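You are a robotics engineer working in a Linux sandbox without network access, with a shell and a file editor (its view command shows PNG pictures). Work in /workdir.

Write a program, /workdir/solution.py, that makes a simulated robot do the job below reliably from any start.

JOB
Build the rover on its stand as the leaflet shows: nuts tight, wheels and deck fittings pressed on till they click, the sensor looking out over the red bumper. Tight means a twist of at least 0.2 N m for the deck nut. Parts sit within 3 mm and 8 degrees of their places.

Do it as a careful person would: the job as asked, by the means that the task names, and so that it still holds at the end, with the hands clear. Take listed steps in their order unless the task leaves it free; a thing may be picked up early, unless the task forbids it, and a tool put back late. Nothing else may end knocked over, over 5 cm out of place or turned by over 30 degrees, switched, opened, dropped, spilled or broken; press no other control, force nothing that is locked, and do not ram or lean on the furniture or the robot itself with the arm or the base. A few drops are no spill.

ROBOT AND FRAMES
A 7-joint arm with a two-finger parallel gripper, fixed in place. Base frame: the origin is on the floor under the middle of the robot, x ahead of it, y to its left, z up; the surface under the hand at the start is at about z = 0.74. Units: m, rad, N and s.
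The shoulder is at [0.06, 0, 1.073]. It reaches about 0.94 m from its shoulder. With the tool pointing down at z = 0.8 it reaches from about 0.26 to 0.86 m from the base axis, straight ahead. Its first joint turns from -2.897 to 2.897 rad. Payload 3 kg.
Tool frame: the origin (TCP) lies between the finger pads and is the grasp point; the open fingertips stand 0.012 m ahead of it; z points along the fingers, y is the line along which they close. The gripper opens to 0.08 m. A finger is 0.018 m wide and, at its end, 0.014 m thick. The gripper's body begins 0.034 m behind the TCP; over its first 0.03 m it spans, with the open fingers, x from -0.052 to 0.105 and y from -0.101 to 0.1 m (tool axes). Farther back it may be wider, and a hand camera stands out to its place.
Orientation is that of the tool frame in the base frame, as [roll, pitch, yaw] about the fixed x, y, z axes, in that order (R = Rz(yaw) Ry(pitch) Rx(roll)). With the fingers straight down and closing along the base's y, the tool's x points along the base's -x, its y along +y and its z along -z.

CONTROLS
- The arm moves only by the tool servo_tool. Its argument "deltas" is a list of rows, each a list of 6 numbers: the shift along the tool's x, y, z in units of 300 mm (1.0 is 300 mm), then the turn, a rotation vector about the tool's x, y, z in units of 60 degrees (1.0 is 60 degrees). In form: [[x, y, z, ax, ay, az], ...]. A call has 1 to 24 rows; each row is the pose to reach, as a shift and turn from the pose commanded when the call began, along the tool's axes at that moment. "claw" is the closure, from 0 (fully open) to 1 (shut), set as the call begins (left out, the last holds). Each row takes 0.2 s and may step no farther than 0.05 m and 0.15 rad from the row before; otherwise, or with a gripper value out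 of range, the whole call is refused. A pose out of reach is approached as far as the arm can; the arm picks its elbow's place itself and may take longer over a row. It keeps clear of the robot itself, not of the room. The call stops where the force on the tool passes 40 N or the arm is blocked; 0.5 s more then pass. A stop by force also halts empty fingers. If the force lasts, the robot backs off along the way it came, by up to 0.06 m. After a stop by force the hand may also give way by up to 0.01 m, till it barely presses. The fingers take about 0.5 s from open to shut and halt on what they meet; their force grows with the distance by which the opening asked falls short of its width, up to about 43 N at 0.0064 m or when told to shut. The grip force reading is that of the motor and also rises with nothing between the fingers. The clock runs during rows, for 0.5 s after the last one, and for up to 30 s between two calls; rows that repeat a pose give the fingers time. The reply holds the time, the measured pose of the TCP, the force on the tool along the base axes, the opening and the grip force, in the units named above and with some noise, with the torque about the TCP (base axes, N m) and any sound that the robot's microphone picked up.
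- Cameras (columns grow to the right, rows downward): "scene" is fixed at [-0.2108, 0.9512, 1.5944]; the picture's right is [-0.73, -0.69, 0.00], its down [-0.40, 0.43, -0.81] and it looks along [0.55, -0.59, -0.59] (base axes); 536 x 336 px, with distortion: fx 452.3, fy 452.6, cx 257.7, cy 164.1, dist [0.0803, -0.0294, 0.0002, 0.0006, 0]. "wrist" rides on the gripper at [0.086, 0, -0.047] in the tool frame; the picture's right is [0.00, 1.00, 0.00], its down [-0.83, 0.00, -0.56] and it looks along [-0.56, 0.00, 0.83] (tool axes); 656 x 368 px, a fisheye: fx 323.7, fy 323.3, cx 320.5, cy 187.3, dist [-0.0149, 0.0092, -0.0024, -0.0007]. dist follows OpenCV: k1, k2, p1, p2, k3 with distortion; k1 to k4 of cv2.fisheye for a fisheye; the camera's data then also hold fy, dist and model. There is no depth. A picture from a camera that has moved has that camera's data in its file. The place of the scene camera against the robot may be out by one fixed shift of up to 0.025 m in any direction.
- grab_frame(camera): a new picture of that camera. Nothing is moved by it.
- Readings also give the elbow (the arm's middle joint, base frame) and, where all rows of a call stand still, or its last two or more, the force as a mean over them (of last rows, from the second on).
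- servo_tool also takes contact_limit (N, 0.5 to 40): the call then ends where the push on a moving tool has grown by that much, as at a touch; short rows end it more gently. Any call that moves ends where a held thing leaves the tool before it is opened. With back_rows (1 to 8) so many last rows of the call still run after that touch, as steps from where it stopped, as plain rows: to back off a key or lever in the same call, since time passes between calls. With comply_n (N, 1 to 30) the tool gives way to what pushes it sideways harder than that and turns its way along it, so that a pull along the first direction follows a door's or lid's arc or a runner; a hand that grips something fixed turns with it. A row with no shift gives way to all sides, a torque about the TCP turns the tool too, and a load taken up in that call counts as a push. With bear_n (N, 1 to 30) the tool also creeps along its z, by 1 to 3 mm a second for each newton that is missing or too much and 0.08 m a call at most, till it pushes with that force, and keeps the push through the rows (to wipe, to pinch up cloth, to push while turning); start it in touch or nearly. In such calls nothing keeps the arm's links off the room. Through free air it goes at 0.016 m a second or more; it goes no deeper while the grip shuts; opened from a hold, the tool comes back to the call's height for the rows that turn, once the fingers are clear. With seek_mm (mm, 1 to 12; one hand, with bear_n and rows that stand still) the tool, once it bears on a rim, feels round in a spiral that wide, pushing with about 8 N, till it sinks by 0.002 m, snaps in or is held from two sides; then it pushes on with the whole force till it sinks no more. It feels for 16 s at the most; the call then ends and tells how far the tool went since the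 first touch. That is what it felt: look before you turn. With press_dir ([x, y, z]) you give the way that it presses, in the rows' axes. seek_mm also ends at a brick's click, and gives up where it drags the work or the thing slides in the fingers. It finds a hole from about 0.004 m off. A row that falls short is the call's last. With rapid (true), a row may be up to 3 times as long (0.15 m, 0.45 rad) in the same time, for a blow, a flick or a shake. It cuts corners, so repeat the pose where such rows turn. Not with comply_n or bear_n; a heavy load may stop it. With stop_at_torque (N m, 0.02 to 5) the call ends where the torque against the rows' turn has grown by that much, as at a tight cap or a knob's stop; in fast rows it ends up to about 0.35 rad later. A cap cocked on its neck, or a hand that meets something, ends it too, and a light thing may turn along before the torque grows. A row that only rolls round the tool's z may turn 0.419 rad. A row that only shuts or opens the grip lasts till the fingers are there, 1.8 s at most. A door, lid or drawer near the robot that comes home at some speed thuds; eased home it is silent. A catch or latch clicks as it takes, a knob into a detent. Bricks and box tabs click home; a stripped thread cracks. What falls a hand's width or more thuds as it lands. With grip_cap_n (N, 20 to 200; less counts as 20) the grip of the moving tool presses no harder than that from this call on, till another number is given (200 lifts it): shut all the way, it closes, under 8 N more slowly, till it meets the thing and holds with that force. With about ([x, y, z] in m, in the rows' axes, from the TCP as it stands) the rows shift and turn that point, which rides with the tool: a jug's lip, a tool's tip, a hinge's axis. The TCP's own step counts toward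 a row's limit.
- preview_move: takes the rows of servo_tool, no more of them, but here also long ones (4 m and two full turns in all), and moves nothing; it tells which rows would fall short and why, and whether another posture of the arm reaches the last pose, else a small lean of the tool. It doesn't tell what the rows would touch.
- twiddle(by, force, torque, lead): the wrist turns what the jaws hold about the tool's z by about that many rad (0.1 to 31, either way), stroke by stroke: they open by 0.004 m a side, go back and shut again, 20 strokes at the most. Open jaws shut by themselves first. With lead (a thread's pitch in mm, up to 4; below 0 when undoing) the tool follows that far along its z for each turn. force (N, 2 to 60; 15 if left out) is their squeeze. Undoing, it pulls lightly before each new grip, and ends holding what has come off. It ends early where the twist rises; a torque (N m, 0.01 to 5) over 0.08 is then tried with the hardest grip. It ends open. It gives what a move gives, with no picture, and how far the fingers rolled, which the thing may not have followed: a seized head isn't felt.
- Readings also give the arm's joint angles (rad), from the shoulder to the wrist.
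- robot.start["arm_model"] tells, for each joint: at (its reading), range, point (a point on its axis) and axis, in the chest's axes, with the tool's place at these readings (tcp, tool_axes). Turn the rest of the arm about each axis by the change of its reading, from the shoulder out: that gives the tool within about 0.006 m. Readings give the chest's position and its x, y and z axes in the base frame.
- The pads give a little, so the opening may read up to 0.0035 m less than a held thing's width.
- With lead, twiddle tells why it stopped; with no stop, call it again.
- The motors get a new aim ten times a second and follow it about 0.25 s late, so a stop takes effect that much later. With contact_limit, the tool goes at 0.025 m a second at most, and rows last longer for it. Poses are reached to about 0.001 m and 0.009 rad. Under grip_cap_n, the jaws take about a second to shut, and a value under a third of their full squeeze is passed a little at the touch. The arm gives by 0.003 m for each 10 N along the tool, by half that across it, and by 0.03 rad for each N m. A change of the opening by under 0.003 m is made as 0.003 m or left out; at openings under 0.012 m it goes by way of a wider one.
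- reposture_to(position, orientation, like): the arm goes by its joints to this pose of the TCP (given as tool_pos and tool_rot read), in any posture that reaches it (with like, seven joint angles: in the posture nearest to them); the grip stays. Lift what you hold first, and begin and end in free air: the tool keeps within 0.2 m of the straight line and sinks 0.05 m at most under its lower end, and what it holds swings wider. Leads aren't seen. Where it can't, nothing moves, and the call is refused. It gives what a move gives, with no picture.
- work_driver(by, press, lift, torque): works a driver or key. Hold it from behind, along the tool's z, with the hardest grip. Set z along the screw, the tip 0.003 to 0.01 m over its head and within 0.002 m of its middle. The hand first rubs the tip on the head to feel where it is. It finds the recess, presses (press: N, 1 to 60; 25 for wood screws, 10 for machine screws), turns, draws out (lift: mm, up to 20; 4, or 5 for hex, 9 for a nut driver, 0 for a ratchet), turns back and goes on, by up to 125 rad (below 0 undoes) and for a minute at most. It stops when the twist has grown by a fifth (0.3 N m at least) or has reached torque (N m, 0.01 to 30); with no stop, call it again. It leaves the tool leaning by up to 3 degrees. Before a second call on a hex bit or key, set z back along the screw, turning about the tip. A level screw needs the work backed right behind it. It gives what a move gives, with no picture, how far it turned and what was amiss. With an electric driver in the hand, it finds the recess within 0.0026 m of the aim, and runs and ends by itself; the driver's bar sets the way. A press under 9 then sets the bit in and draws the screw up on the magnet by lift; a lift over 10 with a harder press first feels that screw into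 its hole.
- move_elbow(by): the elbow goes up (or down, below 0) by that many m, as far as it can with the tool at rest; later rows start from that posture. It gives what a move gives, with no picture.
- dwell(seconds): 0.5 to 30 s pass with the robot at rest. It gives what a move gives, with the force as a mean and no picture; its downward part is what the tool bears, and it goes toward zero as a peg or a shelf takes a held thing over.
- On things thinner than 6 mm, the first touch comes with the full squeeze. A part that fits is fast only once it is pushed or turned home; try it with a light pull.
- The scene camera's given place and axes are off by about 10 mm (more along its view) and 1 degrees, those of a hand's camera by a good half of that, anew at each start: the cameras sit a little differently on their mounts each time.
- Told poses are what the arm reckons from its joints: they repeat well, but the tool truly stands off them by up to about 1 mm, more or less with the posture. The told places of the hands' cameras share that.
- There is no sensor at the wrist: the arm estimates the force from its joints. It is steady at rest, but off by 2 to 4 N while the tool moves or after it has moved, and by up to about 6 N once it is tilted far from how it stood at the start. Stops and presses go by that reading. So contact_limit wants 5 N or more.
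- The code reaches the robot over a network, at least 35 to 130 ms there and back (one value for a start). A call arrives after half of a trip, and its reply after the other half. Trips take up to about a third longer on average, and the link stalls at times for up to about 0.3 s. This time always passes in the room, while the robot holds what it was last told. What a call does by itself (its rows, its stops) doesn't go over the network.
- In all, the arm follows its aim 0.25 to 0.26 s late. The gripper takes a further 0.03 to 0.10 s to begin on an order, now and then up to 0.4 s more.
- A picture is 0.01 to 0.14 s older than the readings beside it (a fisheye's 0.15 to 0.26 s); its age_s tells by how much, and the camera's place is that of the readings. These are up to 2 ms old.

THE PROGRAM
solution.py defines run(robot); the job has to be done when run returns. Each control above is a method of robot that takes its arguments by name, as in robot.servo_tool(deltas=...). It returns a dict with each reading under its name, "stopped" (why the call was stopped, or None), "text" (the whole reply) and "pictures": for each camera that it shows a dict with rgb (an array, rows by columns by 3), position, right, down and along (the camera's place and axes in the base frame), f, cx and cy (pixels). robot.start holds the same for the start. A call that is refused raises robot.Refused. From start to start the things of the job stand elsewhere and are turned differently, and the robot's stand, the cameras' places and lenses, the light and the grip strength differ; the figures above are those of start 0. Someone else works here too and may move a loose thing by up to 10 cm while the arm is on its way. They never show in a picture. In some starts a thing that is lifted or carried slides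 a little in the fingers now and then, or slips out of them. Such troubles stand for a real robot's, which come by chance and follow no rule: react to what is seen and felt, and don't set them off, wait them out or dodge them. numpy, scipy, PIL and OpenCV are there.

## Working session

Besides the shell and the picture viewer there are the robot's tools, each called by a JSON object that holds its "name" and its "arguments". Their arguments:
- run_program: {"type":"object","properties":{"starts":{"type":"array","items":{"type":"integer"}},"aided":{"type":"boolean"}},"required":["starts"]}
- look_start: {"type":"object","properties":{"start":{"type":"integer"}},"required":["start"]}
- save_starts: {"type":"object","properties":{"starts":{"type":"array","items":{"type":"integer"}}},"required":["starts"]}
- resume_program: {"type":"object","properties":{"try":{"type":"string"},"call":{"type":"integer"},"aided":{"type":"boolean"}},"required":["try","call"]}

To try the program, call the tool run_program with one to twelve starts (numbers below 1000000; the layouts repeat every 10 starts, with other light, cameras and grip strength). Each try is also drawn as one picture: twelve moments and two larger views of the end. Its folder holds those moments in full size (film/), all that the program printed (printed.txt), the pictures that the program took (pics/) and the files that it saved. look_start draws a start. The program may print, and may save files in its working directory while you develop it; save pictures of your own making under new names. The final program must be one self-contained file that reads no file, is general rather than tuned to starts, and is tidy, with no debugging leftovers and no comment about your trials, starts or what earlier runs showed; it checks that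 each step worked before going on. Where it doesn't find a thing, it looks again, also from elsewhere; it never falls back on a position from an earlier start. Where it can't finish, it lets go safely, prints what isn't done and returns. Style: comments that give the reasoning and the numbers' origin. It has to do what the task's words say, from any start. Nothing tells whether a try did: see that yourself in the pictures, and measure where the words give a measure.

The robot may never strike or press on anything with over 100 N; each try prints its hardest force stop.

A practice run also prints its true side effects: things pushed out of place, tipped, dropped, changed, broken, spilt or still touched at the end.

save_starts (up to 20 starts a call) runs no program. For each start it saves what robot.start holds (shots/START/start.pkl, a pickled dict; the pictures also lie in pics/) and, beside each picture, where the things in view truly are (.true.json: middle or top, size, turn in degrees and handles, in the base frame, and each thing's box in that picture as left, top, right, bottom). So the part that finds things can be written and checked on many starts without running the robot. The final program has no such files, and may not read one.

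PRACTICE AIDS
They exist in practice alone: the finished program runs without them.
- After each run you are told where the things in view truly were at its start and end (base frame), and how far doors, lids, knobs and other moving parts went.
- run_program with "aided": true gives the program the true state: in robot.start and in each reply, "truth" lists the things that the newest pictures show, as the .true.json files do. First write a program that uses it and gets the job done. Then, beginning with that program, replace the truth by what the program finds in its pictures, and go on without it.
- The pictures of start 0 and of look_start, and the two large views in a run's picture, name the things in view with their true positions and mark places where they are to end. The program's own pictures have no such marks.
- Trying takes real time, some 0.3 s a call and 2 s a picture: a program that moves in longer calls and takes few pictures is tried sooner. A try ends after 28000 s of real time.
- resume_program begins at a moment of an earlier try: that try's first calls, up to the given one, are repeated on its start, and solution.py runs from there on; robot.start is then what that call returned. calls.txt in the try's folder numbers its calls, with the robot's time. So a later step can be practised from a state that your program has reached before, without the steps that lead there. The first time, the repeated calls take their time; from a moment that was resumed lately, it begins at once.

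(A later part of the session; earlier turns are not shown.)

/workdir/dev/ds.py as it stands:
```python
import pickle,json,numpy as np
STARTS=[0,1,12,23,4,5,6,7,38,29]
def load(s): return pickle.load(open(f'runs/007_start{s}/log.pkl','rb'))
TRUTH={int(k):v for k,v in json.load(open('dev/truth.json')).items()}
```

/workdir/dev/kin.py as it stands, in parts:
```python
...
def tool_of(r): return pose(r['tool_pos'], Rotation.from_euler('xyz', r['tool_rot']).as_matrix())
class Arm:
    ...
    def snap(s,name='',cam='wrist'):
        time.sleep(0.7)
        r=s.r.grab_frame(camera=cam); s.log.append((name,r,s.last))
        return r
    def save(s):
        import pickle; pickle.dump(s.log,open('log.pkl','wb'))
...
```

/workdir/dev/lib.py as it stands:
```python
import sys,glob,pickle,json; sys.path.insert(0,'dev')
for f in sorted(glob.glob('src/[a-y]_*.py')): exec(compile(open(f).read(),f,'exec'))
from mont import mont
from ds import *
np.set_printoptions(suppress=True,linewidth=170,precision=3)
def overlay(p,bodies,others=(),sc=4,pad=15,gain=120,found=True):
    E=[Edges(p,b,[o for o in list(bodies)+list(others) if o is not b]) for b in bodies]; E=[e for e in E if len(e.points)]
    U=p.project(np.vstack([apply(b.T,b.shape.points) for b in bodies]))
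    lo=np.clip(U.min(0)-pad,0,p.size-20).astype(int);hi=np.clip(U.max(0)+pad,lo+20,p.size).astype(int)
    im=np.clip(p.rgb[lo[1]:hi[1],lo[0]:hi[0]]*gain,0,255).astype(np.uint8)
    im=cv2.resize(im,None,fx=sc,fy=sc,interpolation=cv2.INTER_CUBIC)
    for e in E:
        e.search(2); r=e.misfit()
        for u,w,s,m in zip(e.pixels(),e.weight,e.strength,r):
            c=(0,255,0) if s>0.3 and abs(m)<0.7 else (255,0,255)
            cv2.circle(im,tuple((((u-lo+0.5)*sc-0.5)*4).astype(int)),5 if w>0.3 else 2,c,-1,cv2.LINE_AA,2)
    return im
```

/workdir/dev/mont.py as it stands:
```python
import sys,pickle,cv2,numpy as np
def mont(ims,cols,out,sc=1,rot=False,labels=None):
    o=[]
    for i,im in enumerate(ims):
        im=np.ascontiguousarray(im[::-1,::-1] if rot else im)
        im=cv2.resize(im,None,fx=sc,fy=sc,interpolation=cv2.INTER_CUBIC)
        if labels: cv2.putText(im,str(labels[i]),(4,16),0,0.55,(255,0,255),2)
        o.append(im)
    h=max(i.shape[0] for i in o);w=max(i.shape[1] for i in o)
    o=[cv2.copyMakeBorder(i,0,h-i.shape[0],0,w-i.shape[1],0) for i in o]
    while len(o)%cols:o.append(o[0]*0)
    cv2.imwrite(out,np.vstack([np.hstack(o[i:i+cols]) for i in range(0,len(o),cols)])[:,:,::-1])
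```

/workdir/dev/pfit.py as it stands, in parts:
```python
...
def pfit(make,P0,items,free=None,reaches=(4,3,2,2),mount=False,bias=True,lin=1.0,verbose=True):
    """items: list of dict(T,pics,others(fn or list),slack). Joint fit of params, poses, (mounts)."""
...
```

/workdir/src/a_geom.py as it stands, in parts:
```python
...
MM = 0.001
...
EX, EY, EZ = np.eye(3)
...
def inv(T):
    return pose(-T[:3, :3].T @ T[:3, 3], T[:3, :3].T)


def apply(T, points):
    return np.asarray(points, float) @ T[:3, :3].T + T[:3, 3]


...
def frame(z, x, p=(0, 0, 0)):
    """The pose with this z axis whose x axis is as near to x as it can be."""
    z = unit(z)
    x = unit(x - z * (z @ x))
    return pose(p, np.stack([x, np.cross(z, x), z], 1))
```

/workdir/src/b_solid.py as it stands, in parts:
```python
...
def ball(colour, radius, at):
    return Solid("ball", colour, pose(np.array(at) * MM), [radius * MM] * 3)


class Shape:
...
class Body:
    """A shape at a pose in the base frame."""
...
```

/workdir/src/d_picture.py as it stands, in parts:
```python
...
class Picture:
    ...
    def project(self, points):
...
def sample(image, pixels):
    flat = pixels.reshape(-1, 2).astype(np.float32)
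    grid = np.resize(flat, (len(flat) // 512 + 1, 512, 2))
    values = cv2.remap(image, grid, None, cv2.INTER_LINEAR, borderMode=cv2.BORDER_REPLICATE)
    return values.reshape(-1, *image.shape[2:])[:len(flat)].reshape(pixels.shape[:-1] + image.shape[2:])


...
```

View /workdir/v/a.png

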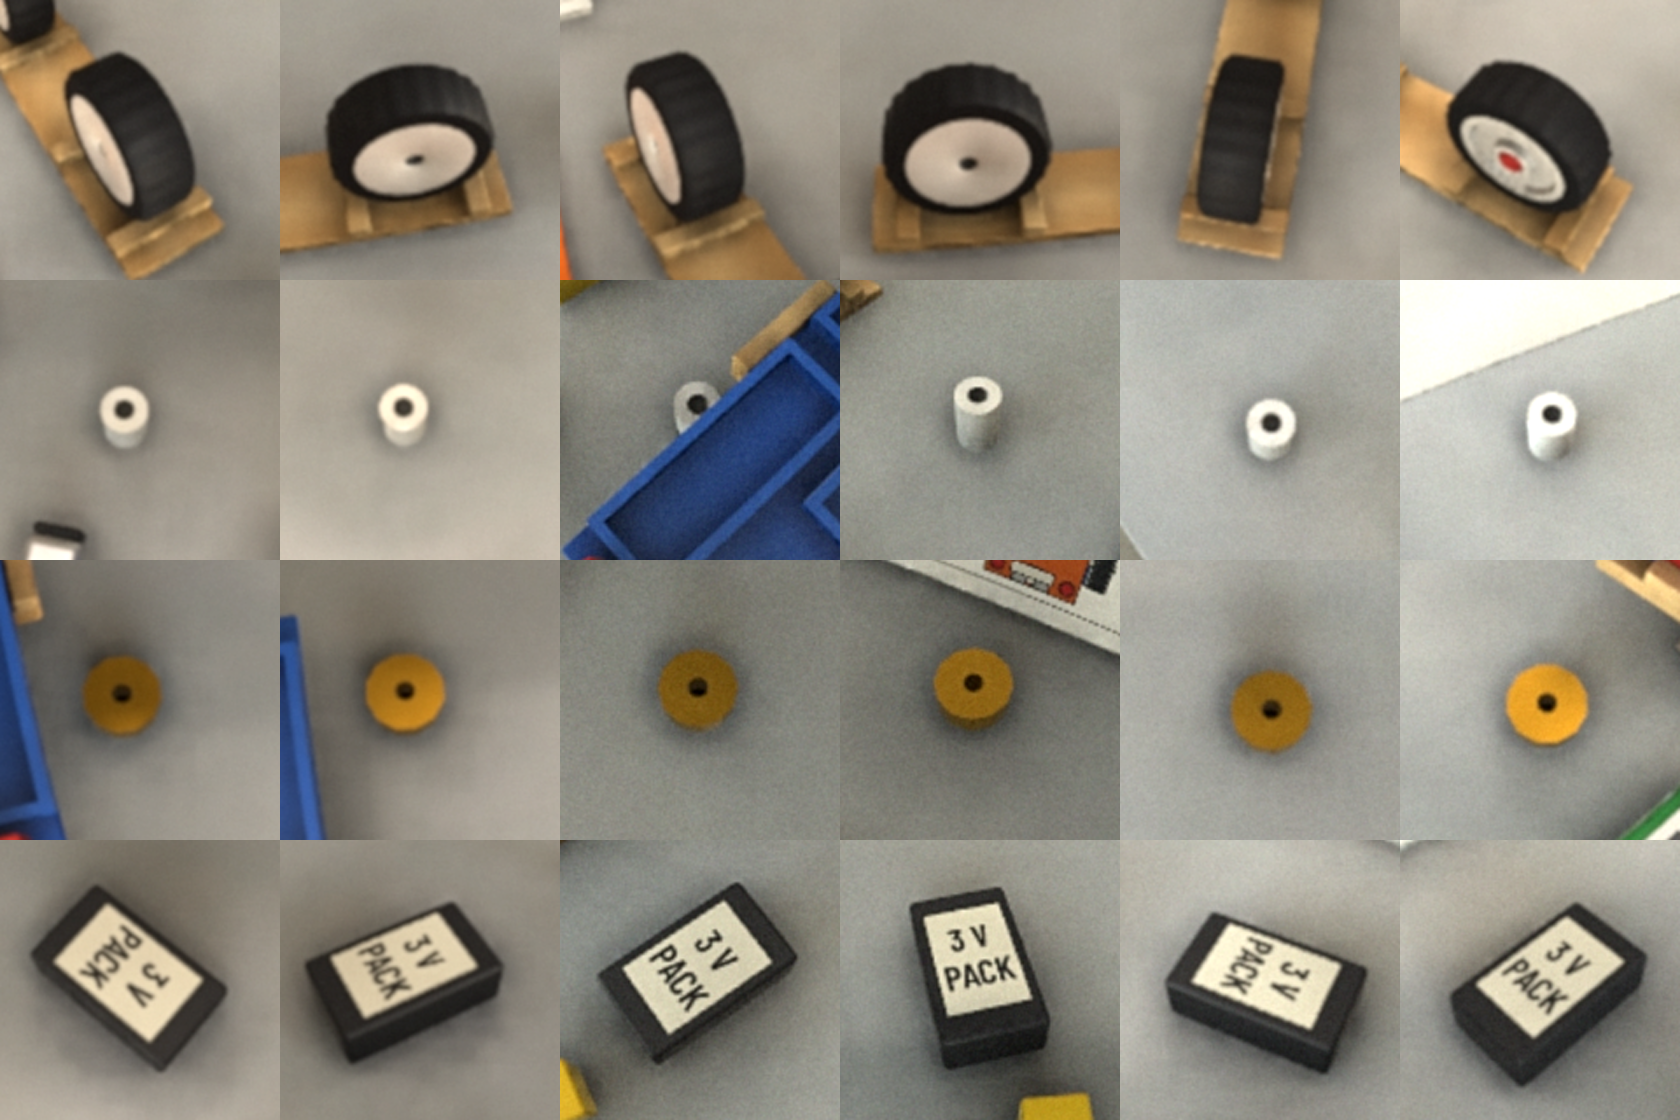

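```bash
cd /workdir && cat > dev/t5.py <<'EOF'
exec(open('dev/pfit.py').read())
cal=pickle.load(open('dev/cal.pkl','rb'));parts=pickle.load(open('dev/parts.pkl','rb'))
PIC={}
for s in STARTS:
    L=load(s);need={i for v in parts.values() for x in v if x[0]==s for i in x[1][:4]}
    PIC[s]={i:L[i][1]['pictures']['wrist'] for i in need}
def G(f): return lambda P:f(type('o',(),P))
FLAT=[.01,.01,1e-6,1e-6,1e-6,0.3]
M={
'power pack':(G(lambda g:Shape(box("black",g.a,g.b,(-9.5,g.h),1.5),box("white",g.la,g.lb,(g.h-.1,g.h+.02)))),dict(a=29,b=17,h=9.5,la=20,lb=13),0.7495,0.6),
'drive motor':(G(lambda g:Shape(box("yellow",(-31,g.x1),g.w,g.h,1),box("steel",(g.x1,g.x2),g.cw,g.ch,3),box("black",(g.x2,g.x3),g.kw,g.kh,1),rod("white",g.r1,EY,(g.w,g.y1),(g.sx,0,0)),rod("white",g.r2,EY,(g.y1,g.y2),(g.sx,0,0),0.5))),dict(x1=9,x2=28,x3=31,w=9.5,h=11,cw=9,ch=10,kw=8,kh=9,r1=3.5,r2=2.7,y1=15,y2=25.5,sx=-21),0.751,0.6),
'rover deck':(G(lambda g:Shape(box("orange",(g.x0,g.x1),g.w,(0,g.t)),box("black",(g.b0,g.b1),g.bw,(g.t,g.bh),1),*[rod("black",g.hr,EZ,(g.t-.1,g.t+.02),(g.hx*s,0,0)) for s in(1,-1)],*[rod("orange",g.pr,EZ,(g.t,g.ph),(g.px,g.py*s,0)) for s in(1,-1)],box("orange",(g.q0,g.q1),g.qw,(g.t,g.qh)))),dict(x0=-84,x1=108,w=50,t=3,b0=-12,b1=12,bw=15,bh=20,hr=3.5,hx=52,pr=3.5,ph=11,px=96,py=39,q0=92,q1=100,qw=5,qh=11),0.74,0.6),
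'spacer':(G(lambda g:Shape(rod("white",g.r,EZ,(-11,g.h)),rod("black",g.hr,EZ,(-11.02,g.h+.02)))),dict(r=7.2,h=11,hr=3.3),0.751,0.6),
'deck nut':(G(lambda g:Shape(rod("brass",g.r,EZ,(-7,g.h)),rod("black",g.hr,EZ,(-7.02,g.h+.02)))),dict(r=13,h=7,hr=3),0.747,0.6),
'rover wheel':(G(lambda g:Shape(rod("black",g.r,EZ,(-g.h,g.h),bevel=3),rod("white",g.wr,EZ,(-g.h-.02,g.h+.02)),rod("black",g.hr,EZ,(-g.h-.04,0)),rod("red",g.cr,EZ,(0,g.ch)))),dict(r=28,h=10,wr=20,hr=2.8,cr=4,ch=10.5),0.773,0.7),
'beacon light':(G(lambda g:Shape(rod("black",g.r,EZ,(0,g.a)),rod("red",g.r2,EZ,(g.a,g.b)),ball("red",g.r2-.02,(0,0,g.b)))),dict(r=8,r2=8,a=9,b=16),0.748,0.6),
'ctl':(G(lambda g:Shape(box("green",g.a,g.b,(-11,g.h),1.5),box("white",g.la,g.lb,(g.h-.1,g.h+.02)))),dict(a=22,b=28,h=11,la=18,lb=24),0.751,0.7),
'sensor':(G(lambda g:Shape(box("white",(g.x0,g.x1),g.w,(0,g.a),1),box("white",(g.h0,g.h1),g.hw,(g.a,g.b),1.5),*[rod("black",7,EX,(g.h1,12),(0,12*s,33)) for s in(1,-1)])),dict(x0=-10,x1=10,w=11,a=24,b=42,h0=-10,h1=4,hw=23),None,0.45),
}
for name in sys.argv[1].split(','):
    make,P0,z,thr=M[name];items=[]
    for s,idx,T,a,c in [x for x in parts[name] if x[3]>thr][::1 if len(parts[name])<30 else 2]:
        T=T.copy()
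        if z:T[2,3]=z
        P=[Picture(PIC[s][i]) for i in idx[:4]]
        for p in P:p.T=p.told@cal[s][0]
        items.append(dict(T=T,pics=P,slack=FLAT,others=[Body(CHASSIS,cal[s][1])],c=c))
    print(name);P=pfit(make,P0,items,reaches=(4,3,2,2))
    d=np.array([it['b'].middle-it['c'] for it in items])*1000;print('vs truth',d.mean(0),d.std(0))
    mont([overlay(p,[it['b']],it['others'],sc=1.8 if 'deck'==name[-4:] else 3.5,gain=130) for it in items[1:5] for p in it['pics'][:2]],4,f'v/{name[:3]+name[-2:]}.png')
EOF
(python3 dev/t5.py "power pack,drive motor,spacer,deck nut,sensor" > /tmp/a.txt &  python3 dev/t5.py "rover deck,rover wheel,beacon light,ctl" > /tmp/b.txt; wait); cat /tmp/a.txt /tmp/b.txt | sed 's/np.float64//g'; ls v
```

```text
power pack
a=28.85 b=16.85 h=10.51 la=19.85 lb=12.83 beta -0.95
agree [(0.81), (0.71), (0.75), (0.86), (0.79), (0.85), (0.76), (0.85), (0.79)]
vs truth [-0.106  0.186  1.015] [0.745 0.595 0.   ]
drive motor
x1=7.49 x2=26.31 x3=30.60 w=9.33 h=11.36 cw=7.78 ch=11.05 kw=7.58 kh=9.31 r1=3.97 r2=2.86 y1=15.45 y2=25.33 sx=-19.55 beta -0.79
agree [(0.71), (0.76), (0.75), (0.74), (0.76), (0.78), (0.77), (0.75), (0.75), (0.78), (0.77), (0.77), (0.79), (0.73), (0.73), (0.63), (0.76)]
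vs truth [-0.331 -0.051  0.   ] [0.652 0.709 0.   ]
spacer
r=7.47 h=12.23 hr=3.20 beta -0.54
agree [(0.9), (0.87), (0.86), (0.88), (0.77), (0.82), (0.79), (0.88), (0.85), (0.83), (0.9), (0.9), (0.9), (0.8), (0.84), (0.86), (0.86), (0.91), (0.89), (0.87)]
vs truth [-0.169  0.058  0.612] [0.657 0.778 0.   ]
deck nut
r=12.65 h=7.73 hr=3.01 beta -0.42
agree [(0.73), (0.73), (0.75), (0.77), (0.68), (0.75), (0.72), (0.78), (0.74), (0.72), (0.78), (0.73), (0.73), (0.71), (0.73), (0.72), (0.75), (0.73), (0.68), (0.69)]
vs truth [-0.028  0.101  0.362] [0.644 0.678 0.   ]
sensor
x0=-11.30 x1=7.64? w=11.26 a=22.34 b=42.43 h0=-10.00 h1=1.17 hw=23.07 beta 0.05
agree [(0.72), (0.73), (0.77), (0.68), (0.69)]
vs truth [ 3.11   2.387 -4.541] [2.524 4.45  0.   ]
rover deck
x0=-84.05 x1=107.80 w=49.89 t=4.52 b0=-12.25 b1=12.10 bw=15.21 bh=20.13 hr=3.51 hx=52.04 pr=3.16 ph=11.76 px=95.21 py=38.03 q0=91.46 q1=98.42 qw=4.90 qh=13.00 beta -0.39
agree [(0.88), (0.83), (0.88), (0.9), (0.88), (0.86), (0.92), (0.85), (0.91), (0.89)]
vs truth [-0.11   0.319  0.063] [0.569 0.622 0.   ]
rover wheel
r=27.84 h=9.98 wr=20.49 hr=2.81 cr=4.42 ch=10.51 beta 0.17
agree [(0.83), (0.89), (0.87), (0.91), (0.89), (0.82), (0.87), (0.9), (0.87), (0.88), (0.9), (0.89), (0.89), (0.84), (0.86), (0.84), (0.79)]
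vs truth [-0.375  0.184  0.   ] [0.595 0.777 0.   ]
beacon light
r=8.13 r2=7.84 a=9.32 b=16.69? beta -0.9
agree [(0.82), (0.83), (0.84), (0.8), (0.72), (0.8), (0.87), (0.86), (0.81), (0.84), (0.84), (0.87), (0.87), (0.83), (0.81), (0.83), (0.85), (0.84), (0.82)]
vs truth [0.13  0.149 0.   ] [0.627 0.682 0.   ]
ctl
a=21.63 b=27.68 h=12.19 la=18.10 lb=24.10 beta -0.28
agree [(0.8), (0.9), (0.89), (0.91)]
vs truth [-0.453 -2.531 -3.398] [2.753 1.897 0.   ]
a.png
b.png
beaht.png
c.png
ctltl.png
decut.png
drior.png
m0.png
m1.png
powck.png
rovck.png
rovel.png
s0_scene.png
s0_wrist.png
s1_scene.png
s1_wrist.png
senor.png
spaer.png
w0.png
w1.png
```

```bash
cd /workdir && python3 - <<'EOF'
import cv2,numpy as np
a=[cv2.imread(f'v/{n}.png') for n in('senor','drior','rovck')]
w=1500
cv2.imwrite('v/a.png',np.vstack([cv2.resize(i,(w,int(i.shape[0]*w/i.shape[1])),interpolation=cv2.INTER_AREA) for i in a[:2]]))
EOF
```

```text
(no output)
```

View /workdir/v/a.png

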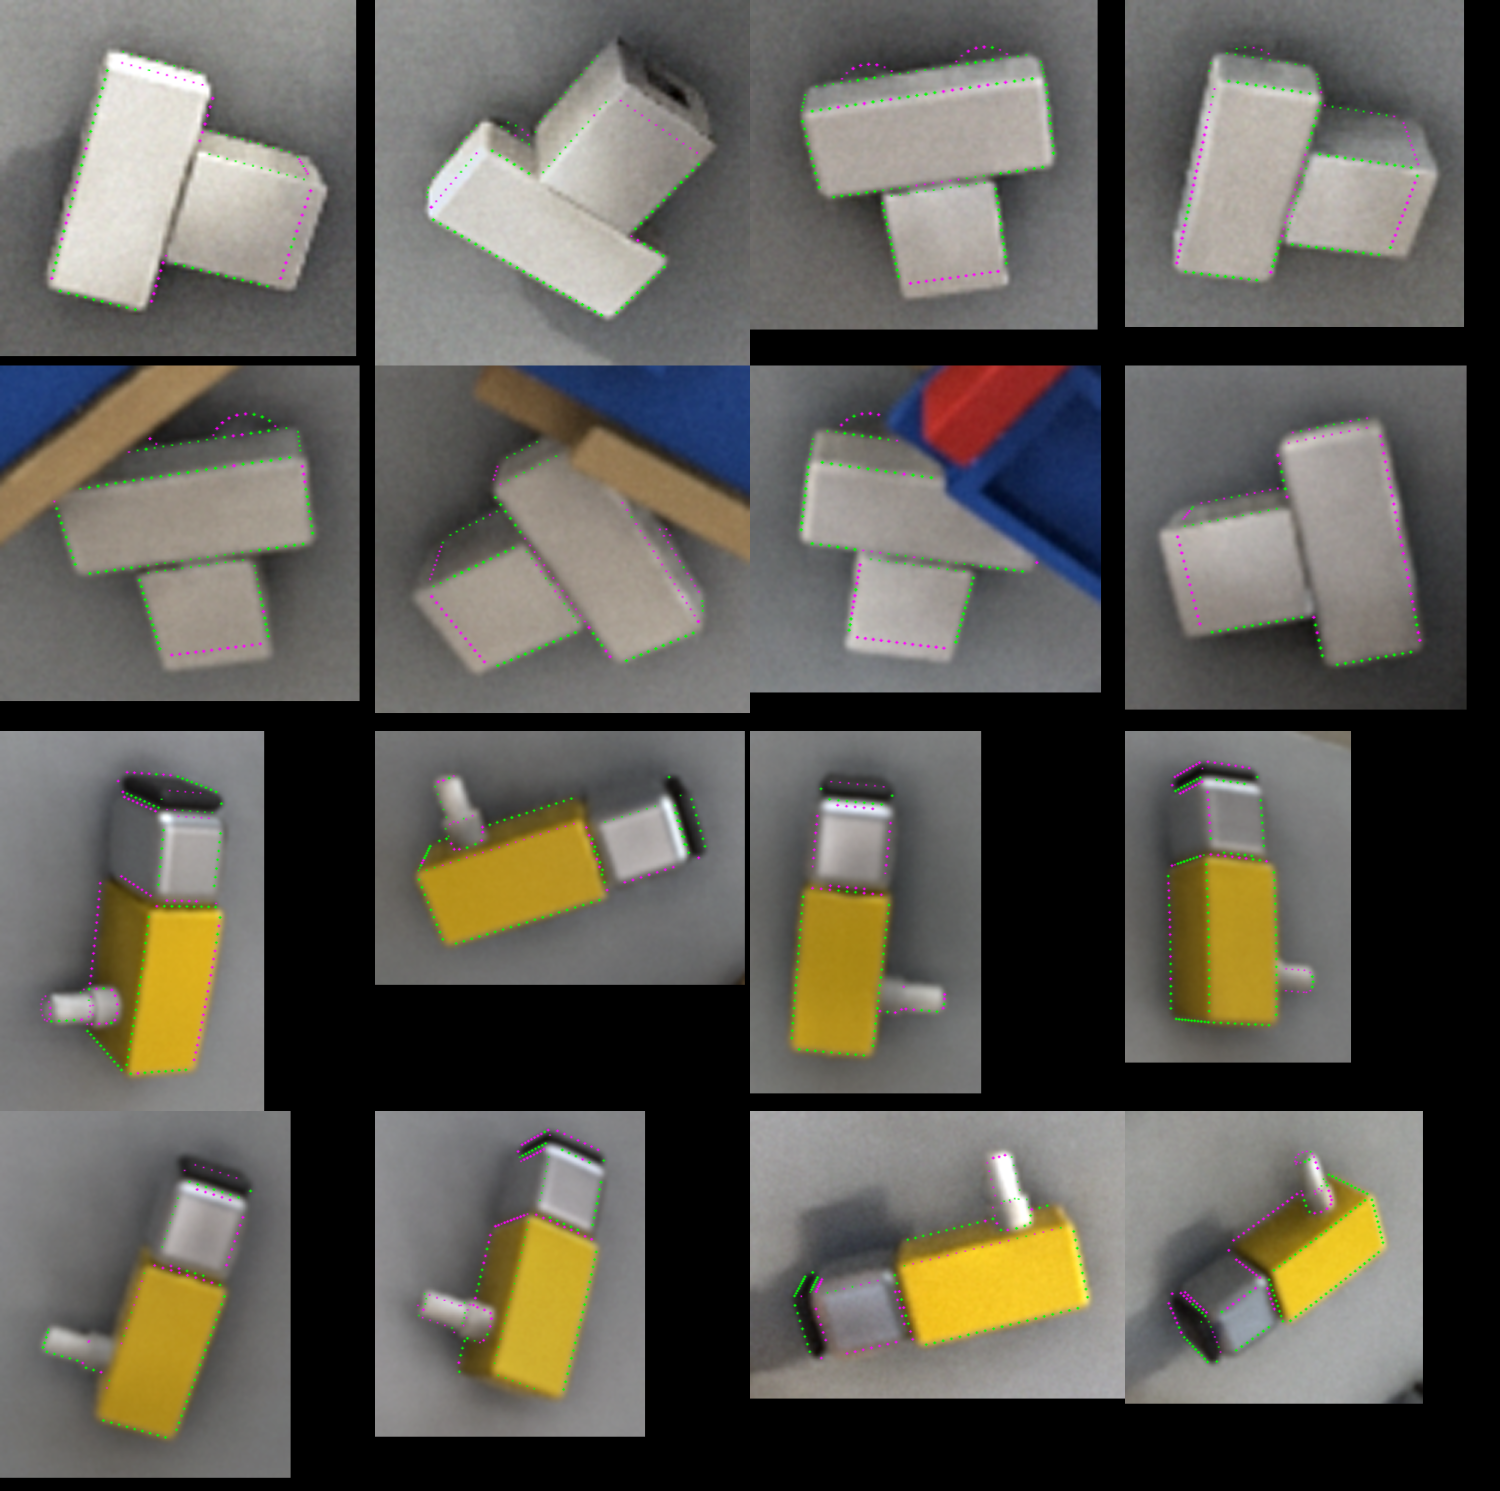

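```bash
cd /workdir && python3 - <<'EOF'
s=open('dev/t5.py').read()
s=s.replace("""box("white",(g.x0,g.x1),g.w,(0,g.a),1),box("white",(g.h0,g.h1),g.hw,(g.a,g.b),1.5),*[rod("black",7,EX,(g.h1,12),(0,12*s,33)) for s in(1,-1)])),dict(x0=-10,x1=10,w=11,a=24,b=42,h0=-10,h1=4,hw=23),None,0.45)""",
"""box("white",(g.x0,g.x1),g.w,(g.z0,g.a),0.5),box("white",(g.h0,g.h1),g.hw,(g.a,g.b),1.5),*[rod("steel",g.er,EX,(g.h1,g.e1),(0,g.ey*s,(g.a+g.b)/2)) for s in(1,-1)])),dict(z0=-3,x0=-10,x1=8,w=11,a=22.5,b=42.5,h0=-10.5,h1=2,hw=23,er=7,e1=11,ey=12),None,0.35)""")
s=s.replace("slack=FLAT,","slack=FLAT if name!='sensor' else [.01,.01,1e-6,.03,.03,.3],")
open('dev/t5.py','w').write(s)
EOF
python3 dev/t5.py sensor; cp v/senor.png v/a.png; grep -h -o '"name": "[^"]*sensor[^}]*' shots/*/pics/*.true.json start0/pics/*.json 2>/dev/null | head -3; python3 - <<'EOF'
import pickle,glob
seen=set()
for f in glob.glob('/workdir/runs/*/log.pkl'):
    try: L=pickle.load(open(f,'rb'))
    except Exception as e: continue
    for l in L:
        r=l[1] if isinstance(l,tuple) else l
        for t in (r.get('truth') or []) if isinstance(r,dict) else []:
            if t['name'] not in seen: seen.add(t['name']); print(f[14:24],t)
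EOF
```

```text
sensor
z0=-3.24? x0=-11.20 x1=7.27? w=11.10 a=22.80? b=42.79? h0=-10.15 h1=0.82 hw=22.98 er=7.00? e1=11.00? ey=12.00? beta -0.3
agree [np.float64(0.84), np.float64(0.78), np.float64(0.85), np.float64(0.91), np.float64(0.36), np.float64(0.87), np.float64(0.88)]
vs truth [ 2.099  1.181 -4.227] [2.724 5.57  0.135]
007_start1 {'name': 'power pack', 'centre': [0.582, 0.344, 0.749], 'size': [0.034, 0.058, 0.019], 'yaw': -161.0, 'tilt': 0, 'foot_top_z': [0.74, 0.759]}
007_start1 {'name': 'drive motor', 'centre': [0.557, 0.225, 0.751], 'size': [0.062, 0.022, 0.035], 'yaw': 40.0, 'tilt': 90, 'foot_top_z': [0.74, 0.762]}
007_start1 {'name': 'rover deck', 'centre': [0.795, -0.036, 0.75], 'size': [0.1, 0.192, 0.02], 'yaw': -49.0, 'tilt': 0, 'foot_top_z': [0.74, 0.76]}
007_start1 {'name': 'spacer', 'centre': [0.625, 0.254, 0.751], 'size': [0.015, 0.014, 0.022], 'yaw': -176.0, 'tilt': 0, 'foot_top_z': [0.74, 0.762]}
007_start1 {'name': 'rover wheel', 'centre': [0.317, 0.282, 0.773], 'size': [0.056, 0.056, 0.02], 'yaw': 60.0, 'tilt': 90, 'foot_top_z': [0.739, 0.806]}
007_start1 {'name': 'deck nut', 'centre': [0.723, 0.088, 0.747], 'size': [0.026, 0.026, 0.014], 'yaw': -68.0, 'tilt': 0, 'foot_top_z': [0.74, 0.754]}
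007_start1 {'name': 'beacon light', 'centre': [0.575, -0.076, 0.748], 'size': [0.016, 0.016, 0.024], 'yaw': 98.0, 'tilt': 90, 'foot_top_z': [0.74, 0.756]}
007_start2 {'name': 'control unit', 'centre': [0.683, 0.174, 0.751], 'size': [0.056, 0.044, 0.022], 'yaw': 50.0, 'tilt': 0, 'foot_top_z': [0.74, 0.762]}
007_start3 {'name': 'distance sensor', 'centre': [0.768, 0.406, 0.751], 'size': [0.046, 0.022, 0.046], 'yaw': -70.0, 'tilt': 86, 'foot_top_z': [0.738, 0.763]}
007_start3 {'name': 'rover chassis', 'centre': [0.407, 0.52, 0.812], 'size': [0.106, 0.168, 0.044], 'yaw': -45.0, 'tilt': 0, 'foot_top_z': [0.79, 0.834]}
007_start3 {'name': 'wheel cradle', 'centre': [0.58, 0.312, 0.745], 'size': [0.04, 0.17, 0.01], 'yaw': -13.0, 'tilt': 0, 'foot_top_z': [0.74, 0.75]}
```

View /workdir/v/a.png

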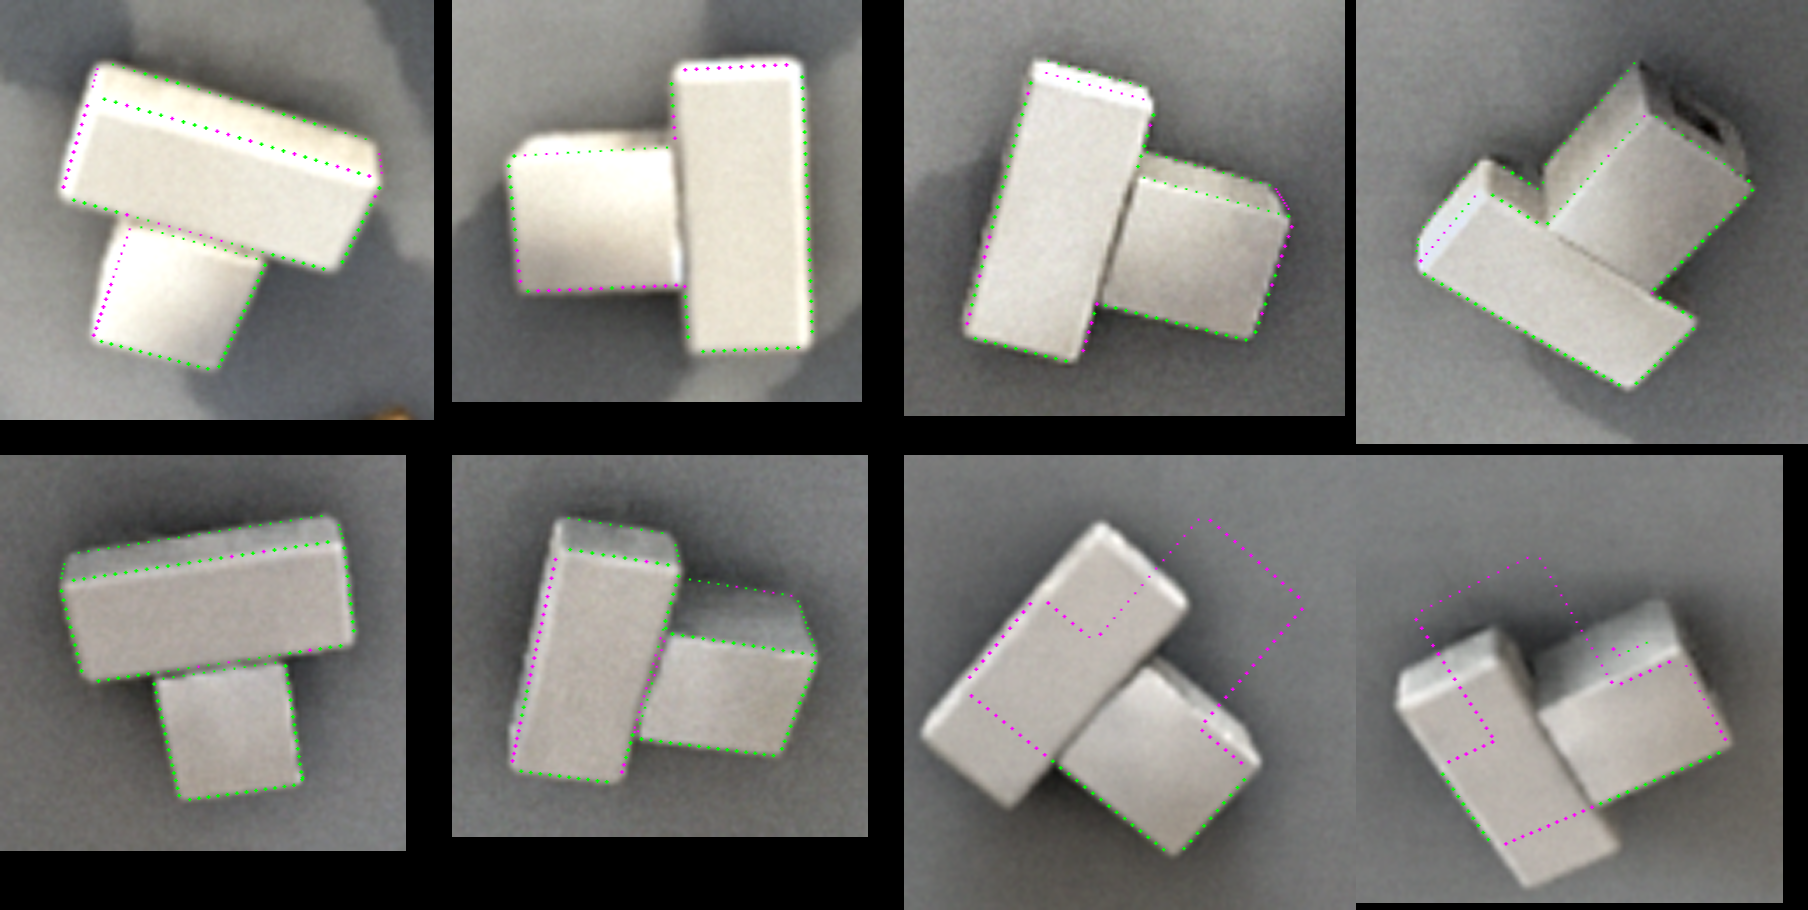

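```bash
cd /workdir && cat > dev/e5.py <<'EOF'
def run(robot):
    a=Arm(robot); c=robot.start['pictures']['scene']
    C=frame(c['along'],c['right'],c['position'])
    right,down,along=C[:3,:3].T
    p=C[:3,3]+0.5*along+0.09*down
    for name,z,x in [('x',down,along),('y',down,right),('y',down,-right),('x',down,-along),('z',-along,right),('z',-along,down),('z',-along,-down),('z',-along,-right)]:
        T=frame(z,x,p if name!='z' else C[:3,3]+0.42*along)
        try:
            a.last=robot.reposture_to(position=list(T[:3,3]),orientation=list(Rotation.from_matrix(T[:3,:3]).as_euler('xyz')))
        except robot.Refused as e:
            print(name,e); continue
        a.snap(name,'scene')
    for claw in (0,0.3,0.6,0.8,1):
        a.last=robot.servo_tool(deltas=[[0]*6]*4,claw=claw); a.snap('w')
    a.save()
EOF
cat src/a_geom.py dev/kin.py dev/e5.py > solution.py
```

```text
(no output)
```

{"name": "run_program", "arguments": {"starts": [5]}}

```text
start 5: the program ran to its end; ended at 32 s after 22 calls; force stops 0; side effects: none; picture: runs/008_start5/film.png
truly, at the start (base frame, m): power pack middle [0.096, 0.677, 0.749], turned -34.0 degrees; drive motor middle [0.231, 0.622, 0.751], turned 37.0 degrees; drive motor middle [0.047, 0.612, 0.751], turned -134.0 degrees; drive motor middle [0.2, 0.521, 0.751], turned 46.0 degrees; drive motor middle [0.248, 0.751, 0.751], turned -160.0 degrees; rover deck middle [0.461, 0.4, 0.75], turned -53.0 degrees; spacer middle [0.156, 0.787, 0.751], turned 47.0 degrees; spacer middle [0.272, 0.546, 0.751], turned 69.0 degrees; rover wheel middle [0.016, 0.733, 0.773], turned 63.0 degrees; rover wheel middle [0.546, 0.287, 0.773], turned 16.0 degrees; rover wheel middle [0.061, 0.822, 0.773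], turned 63.0 degrees; rover wheel middle [0.642, 0.315, 0.773], turned 16.0 degrees; deck nut middle [0.58, 0.52, 0.747], turned -23.0 degrees; beacon light middle [0.466, 0.131, 0.748], turned -61.0 degrees; deck nut middle [0.651, 0.209, 0.747], turned 18.0 degrees; beacon light middle [0.386, 0.632, 0.748], turned -171.0 degrees
truly, at the end (base frame, m): power pack middle [0.096, 0.677, 0.749], turned -34.0 degrees; drive motor middle [0.047, 0.612, 0.751], turned -134.0 degrees; drive motor middle [0.2, 0.521, 0.751], turned 46.0 degrees; drive motor middle [0.248, 0.751, 0.751], turned -160.0 degrees; rover deck middle [0.461, 0.4, 0.75], turned -53.0 degrees; spacer middle [0.156, 0.787, 0.751], turned 47.0 degrees; rover wheel middle [0.016, 0.733, 0.773], turned 63.0 degrees; rover wheel middle [0.546, 0.287, 0.773], turned 16.0 degrees; rover wheel middle [0.061, 0.822, 0.773], turned 63.0 degrees; rover wheel middle [0.642, 0.315, 0.773], turned 16.0 degrees; deck nut middle [0.58, 0.52, 0.747], turned -23.0 degrees; beacon light middle [0.466, 0.131, 0.748], turned -61.0 degrees; deck nut middle [0.651, 0.209, 0.747], turned 18.0 degrees; control unit middle [0.236, 0.409, 0.751], turned -176.0 degrees; distance sensor middle [0.707, 0.423, 0.751], turned -22.0 degrees
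z it found no way there; nothing moved
z it found no way there; nothing moved
z it found no way there; nothing moved
z it found no way there; nothing moved
```

```bash
cd /workdir && cat > dev/t6.py <<'EOF'
exec(open('dev/lib.py').read()); exec(open('dev/kin.py').read())
L=pickle.load(open('runs/008_start5/log.pkl','rb'))
ims=[]
for name,r,last in L[:4]:
    p=Picture(r['pictures']['scene']);T=tool_of(last);ax=EY if name=='x' else EX
    sc=2.4;u,v=np.meshgrid(np.arange(-150,150,1/sc),np.arange(-240,40,1/sc))
    P=apply(T,(u[...,None]*ax+v[...,None]*EZ)*MM)
    im=np.clip(sample(p.rgb,p.project(P))*130,0,255).astype(np.uint8)
    for gx in range(-140,150,20):
        for gy in range(-240,40,20): cv2.circle(im,(int((gx+150)*sc),int((gy+240)*sc)),3 if gx==0 or gy==0 else 1,(255,0,255),-1)
    ims.append(im);print(apply(inv(T),p.eye))
mont(ims,2,'v/a.png')
EOF
python3 dev/t6.py
```

```text
[-0.5    0.002 -0.09 ]
[-0.001  0.5   -0.091]
[-0.001 -0.5   -0.09 ]
[ 0.5    0.001 -0.089]
```

View /workdir/v/a.png

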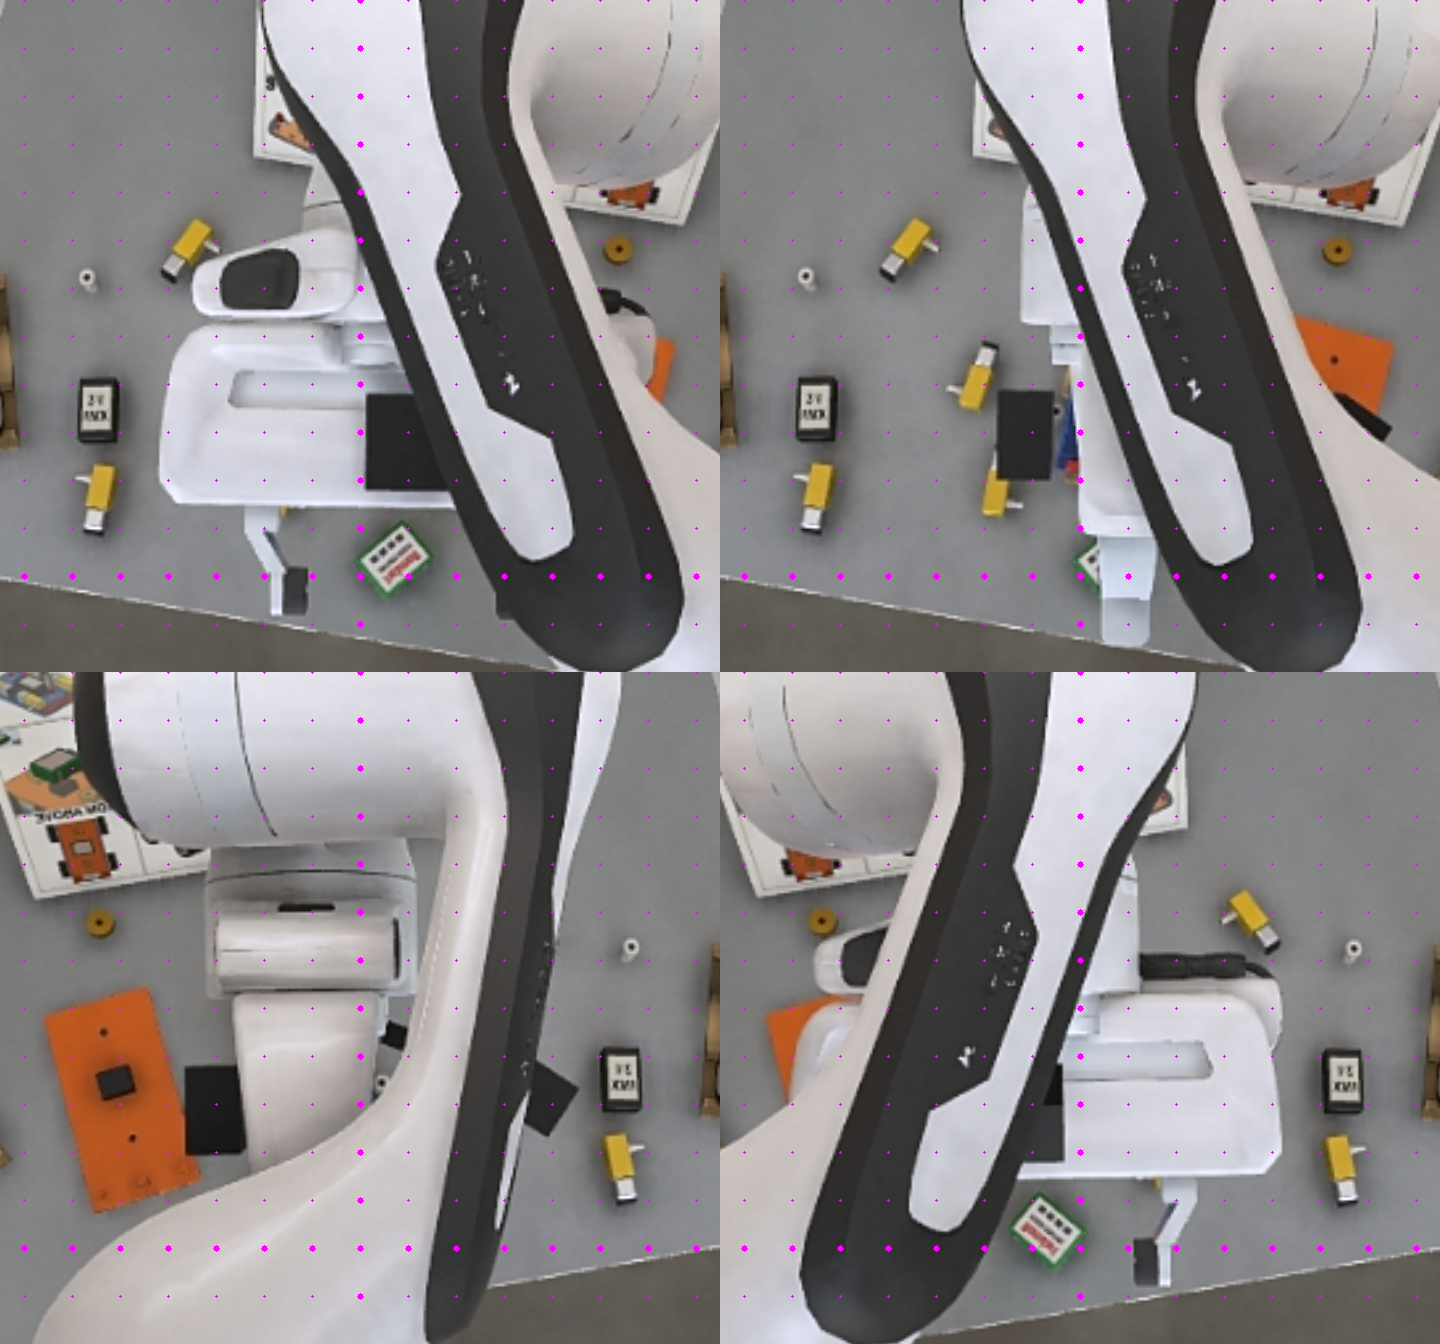

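```bash
cd /workdir && cat > dev/t7.py <<'EOF'
exec(open('dev/lib.py').read())
ims=[]
for s in [0,12,7,38]:
    L=load(s); S=[l for l in L if l[0]=='survey']
    st=pickle.load(open(f'shots/{s}/start.pkl','rb'))
    ims+=[S[i][1]['pictures']['wrist']['rgb'][::-1,::-1] for i in (0,2)]+[st['pictures']['scene']['rgb']]
mont(ims,3,'v/a.png',0.9)
EOF
python3 dev/t7.py
```

```text
(no output)
```

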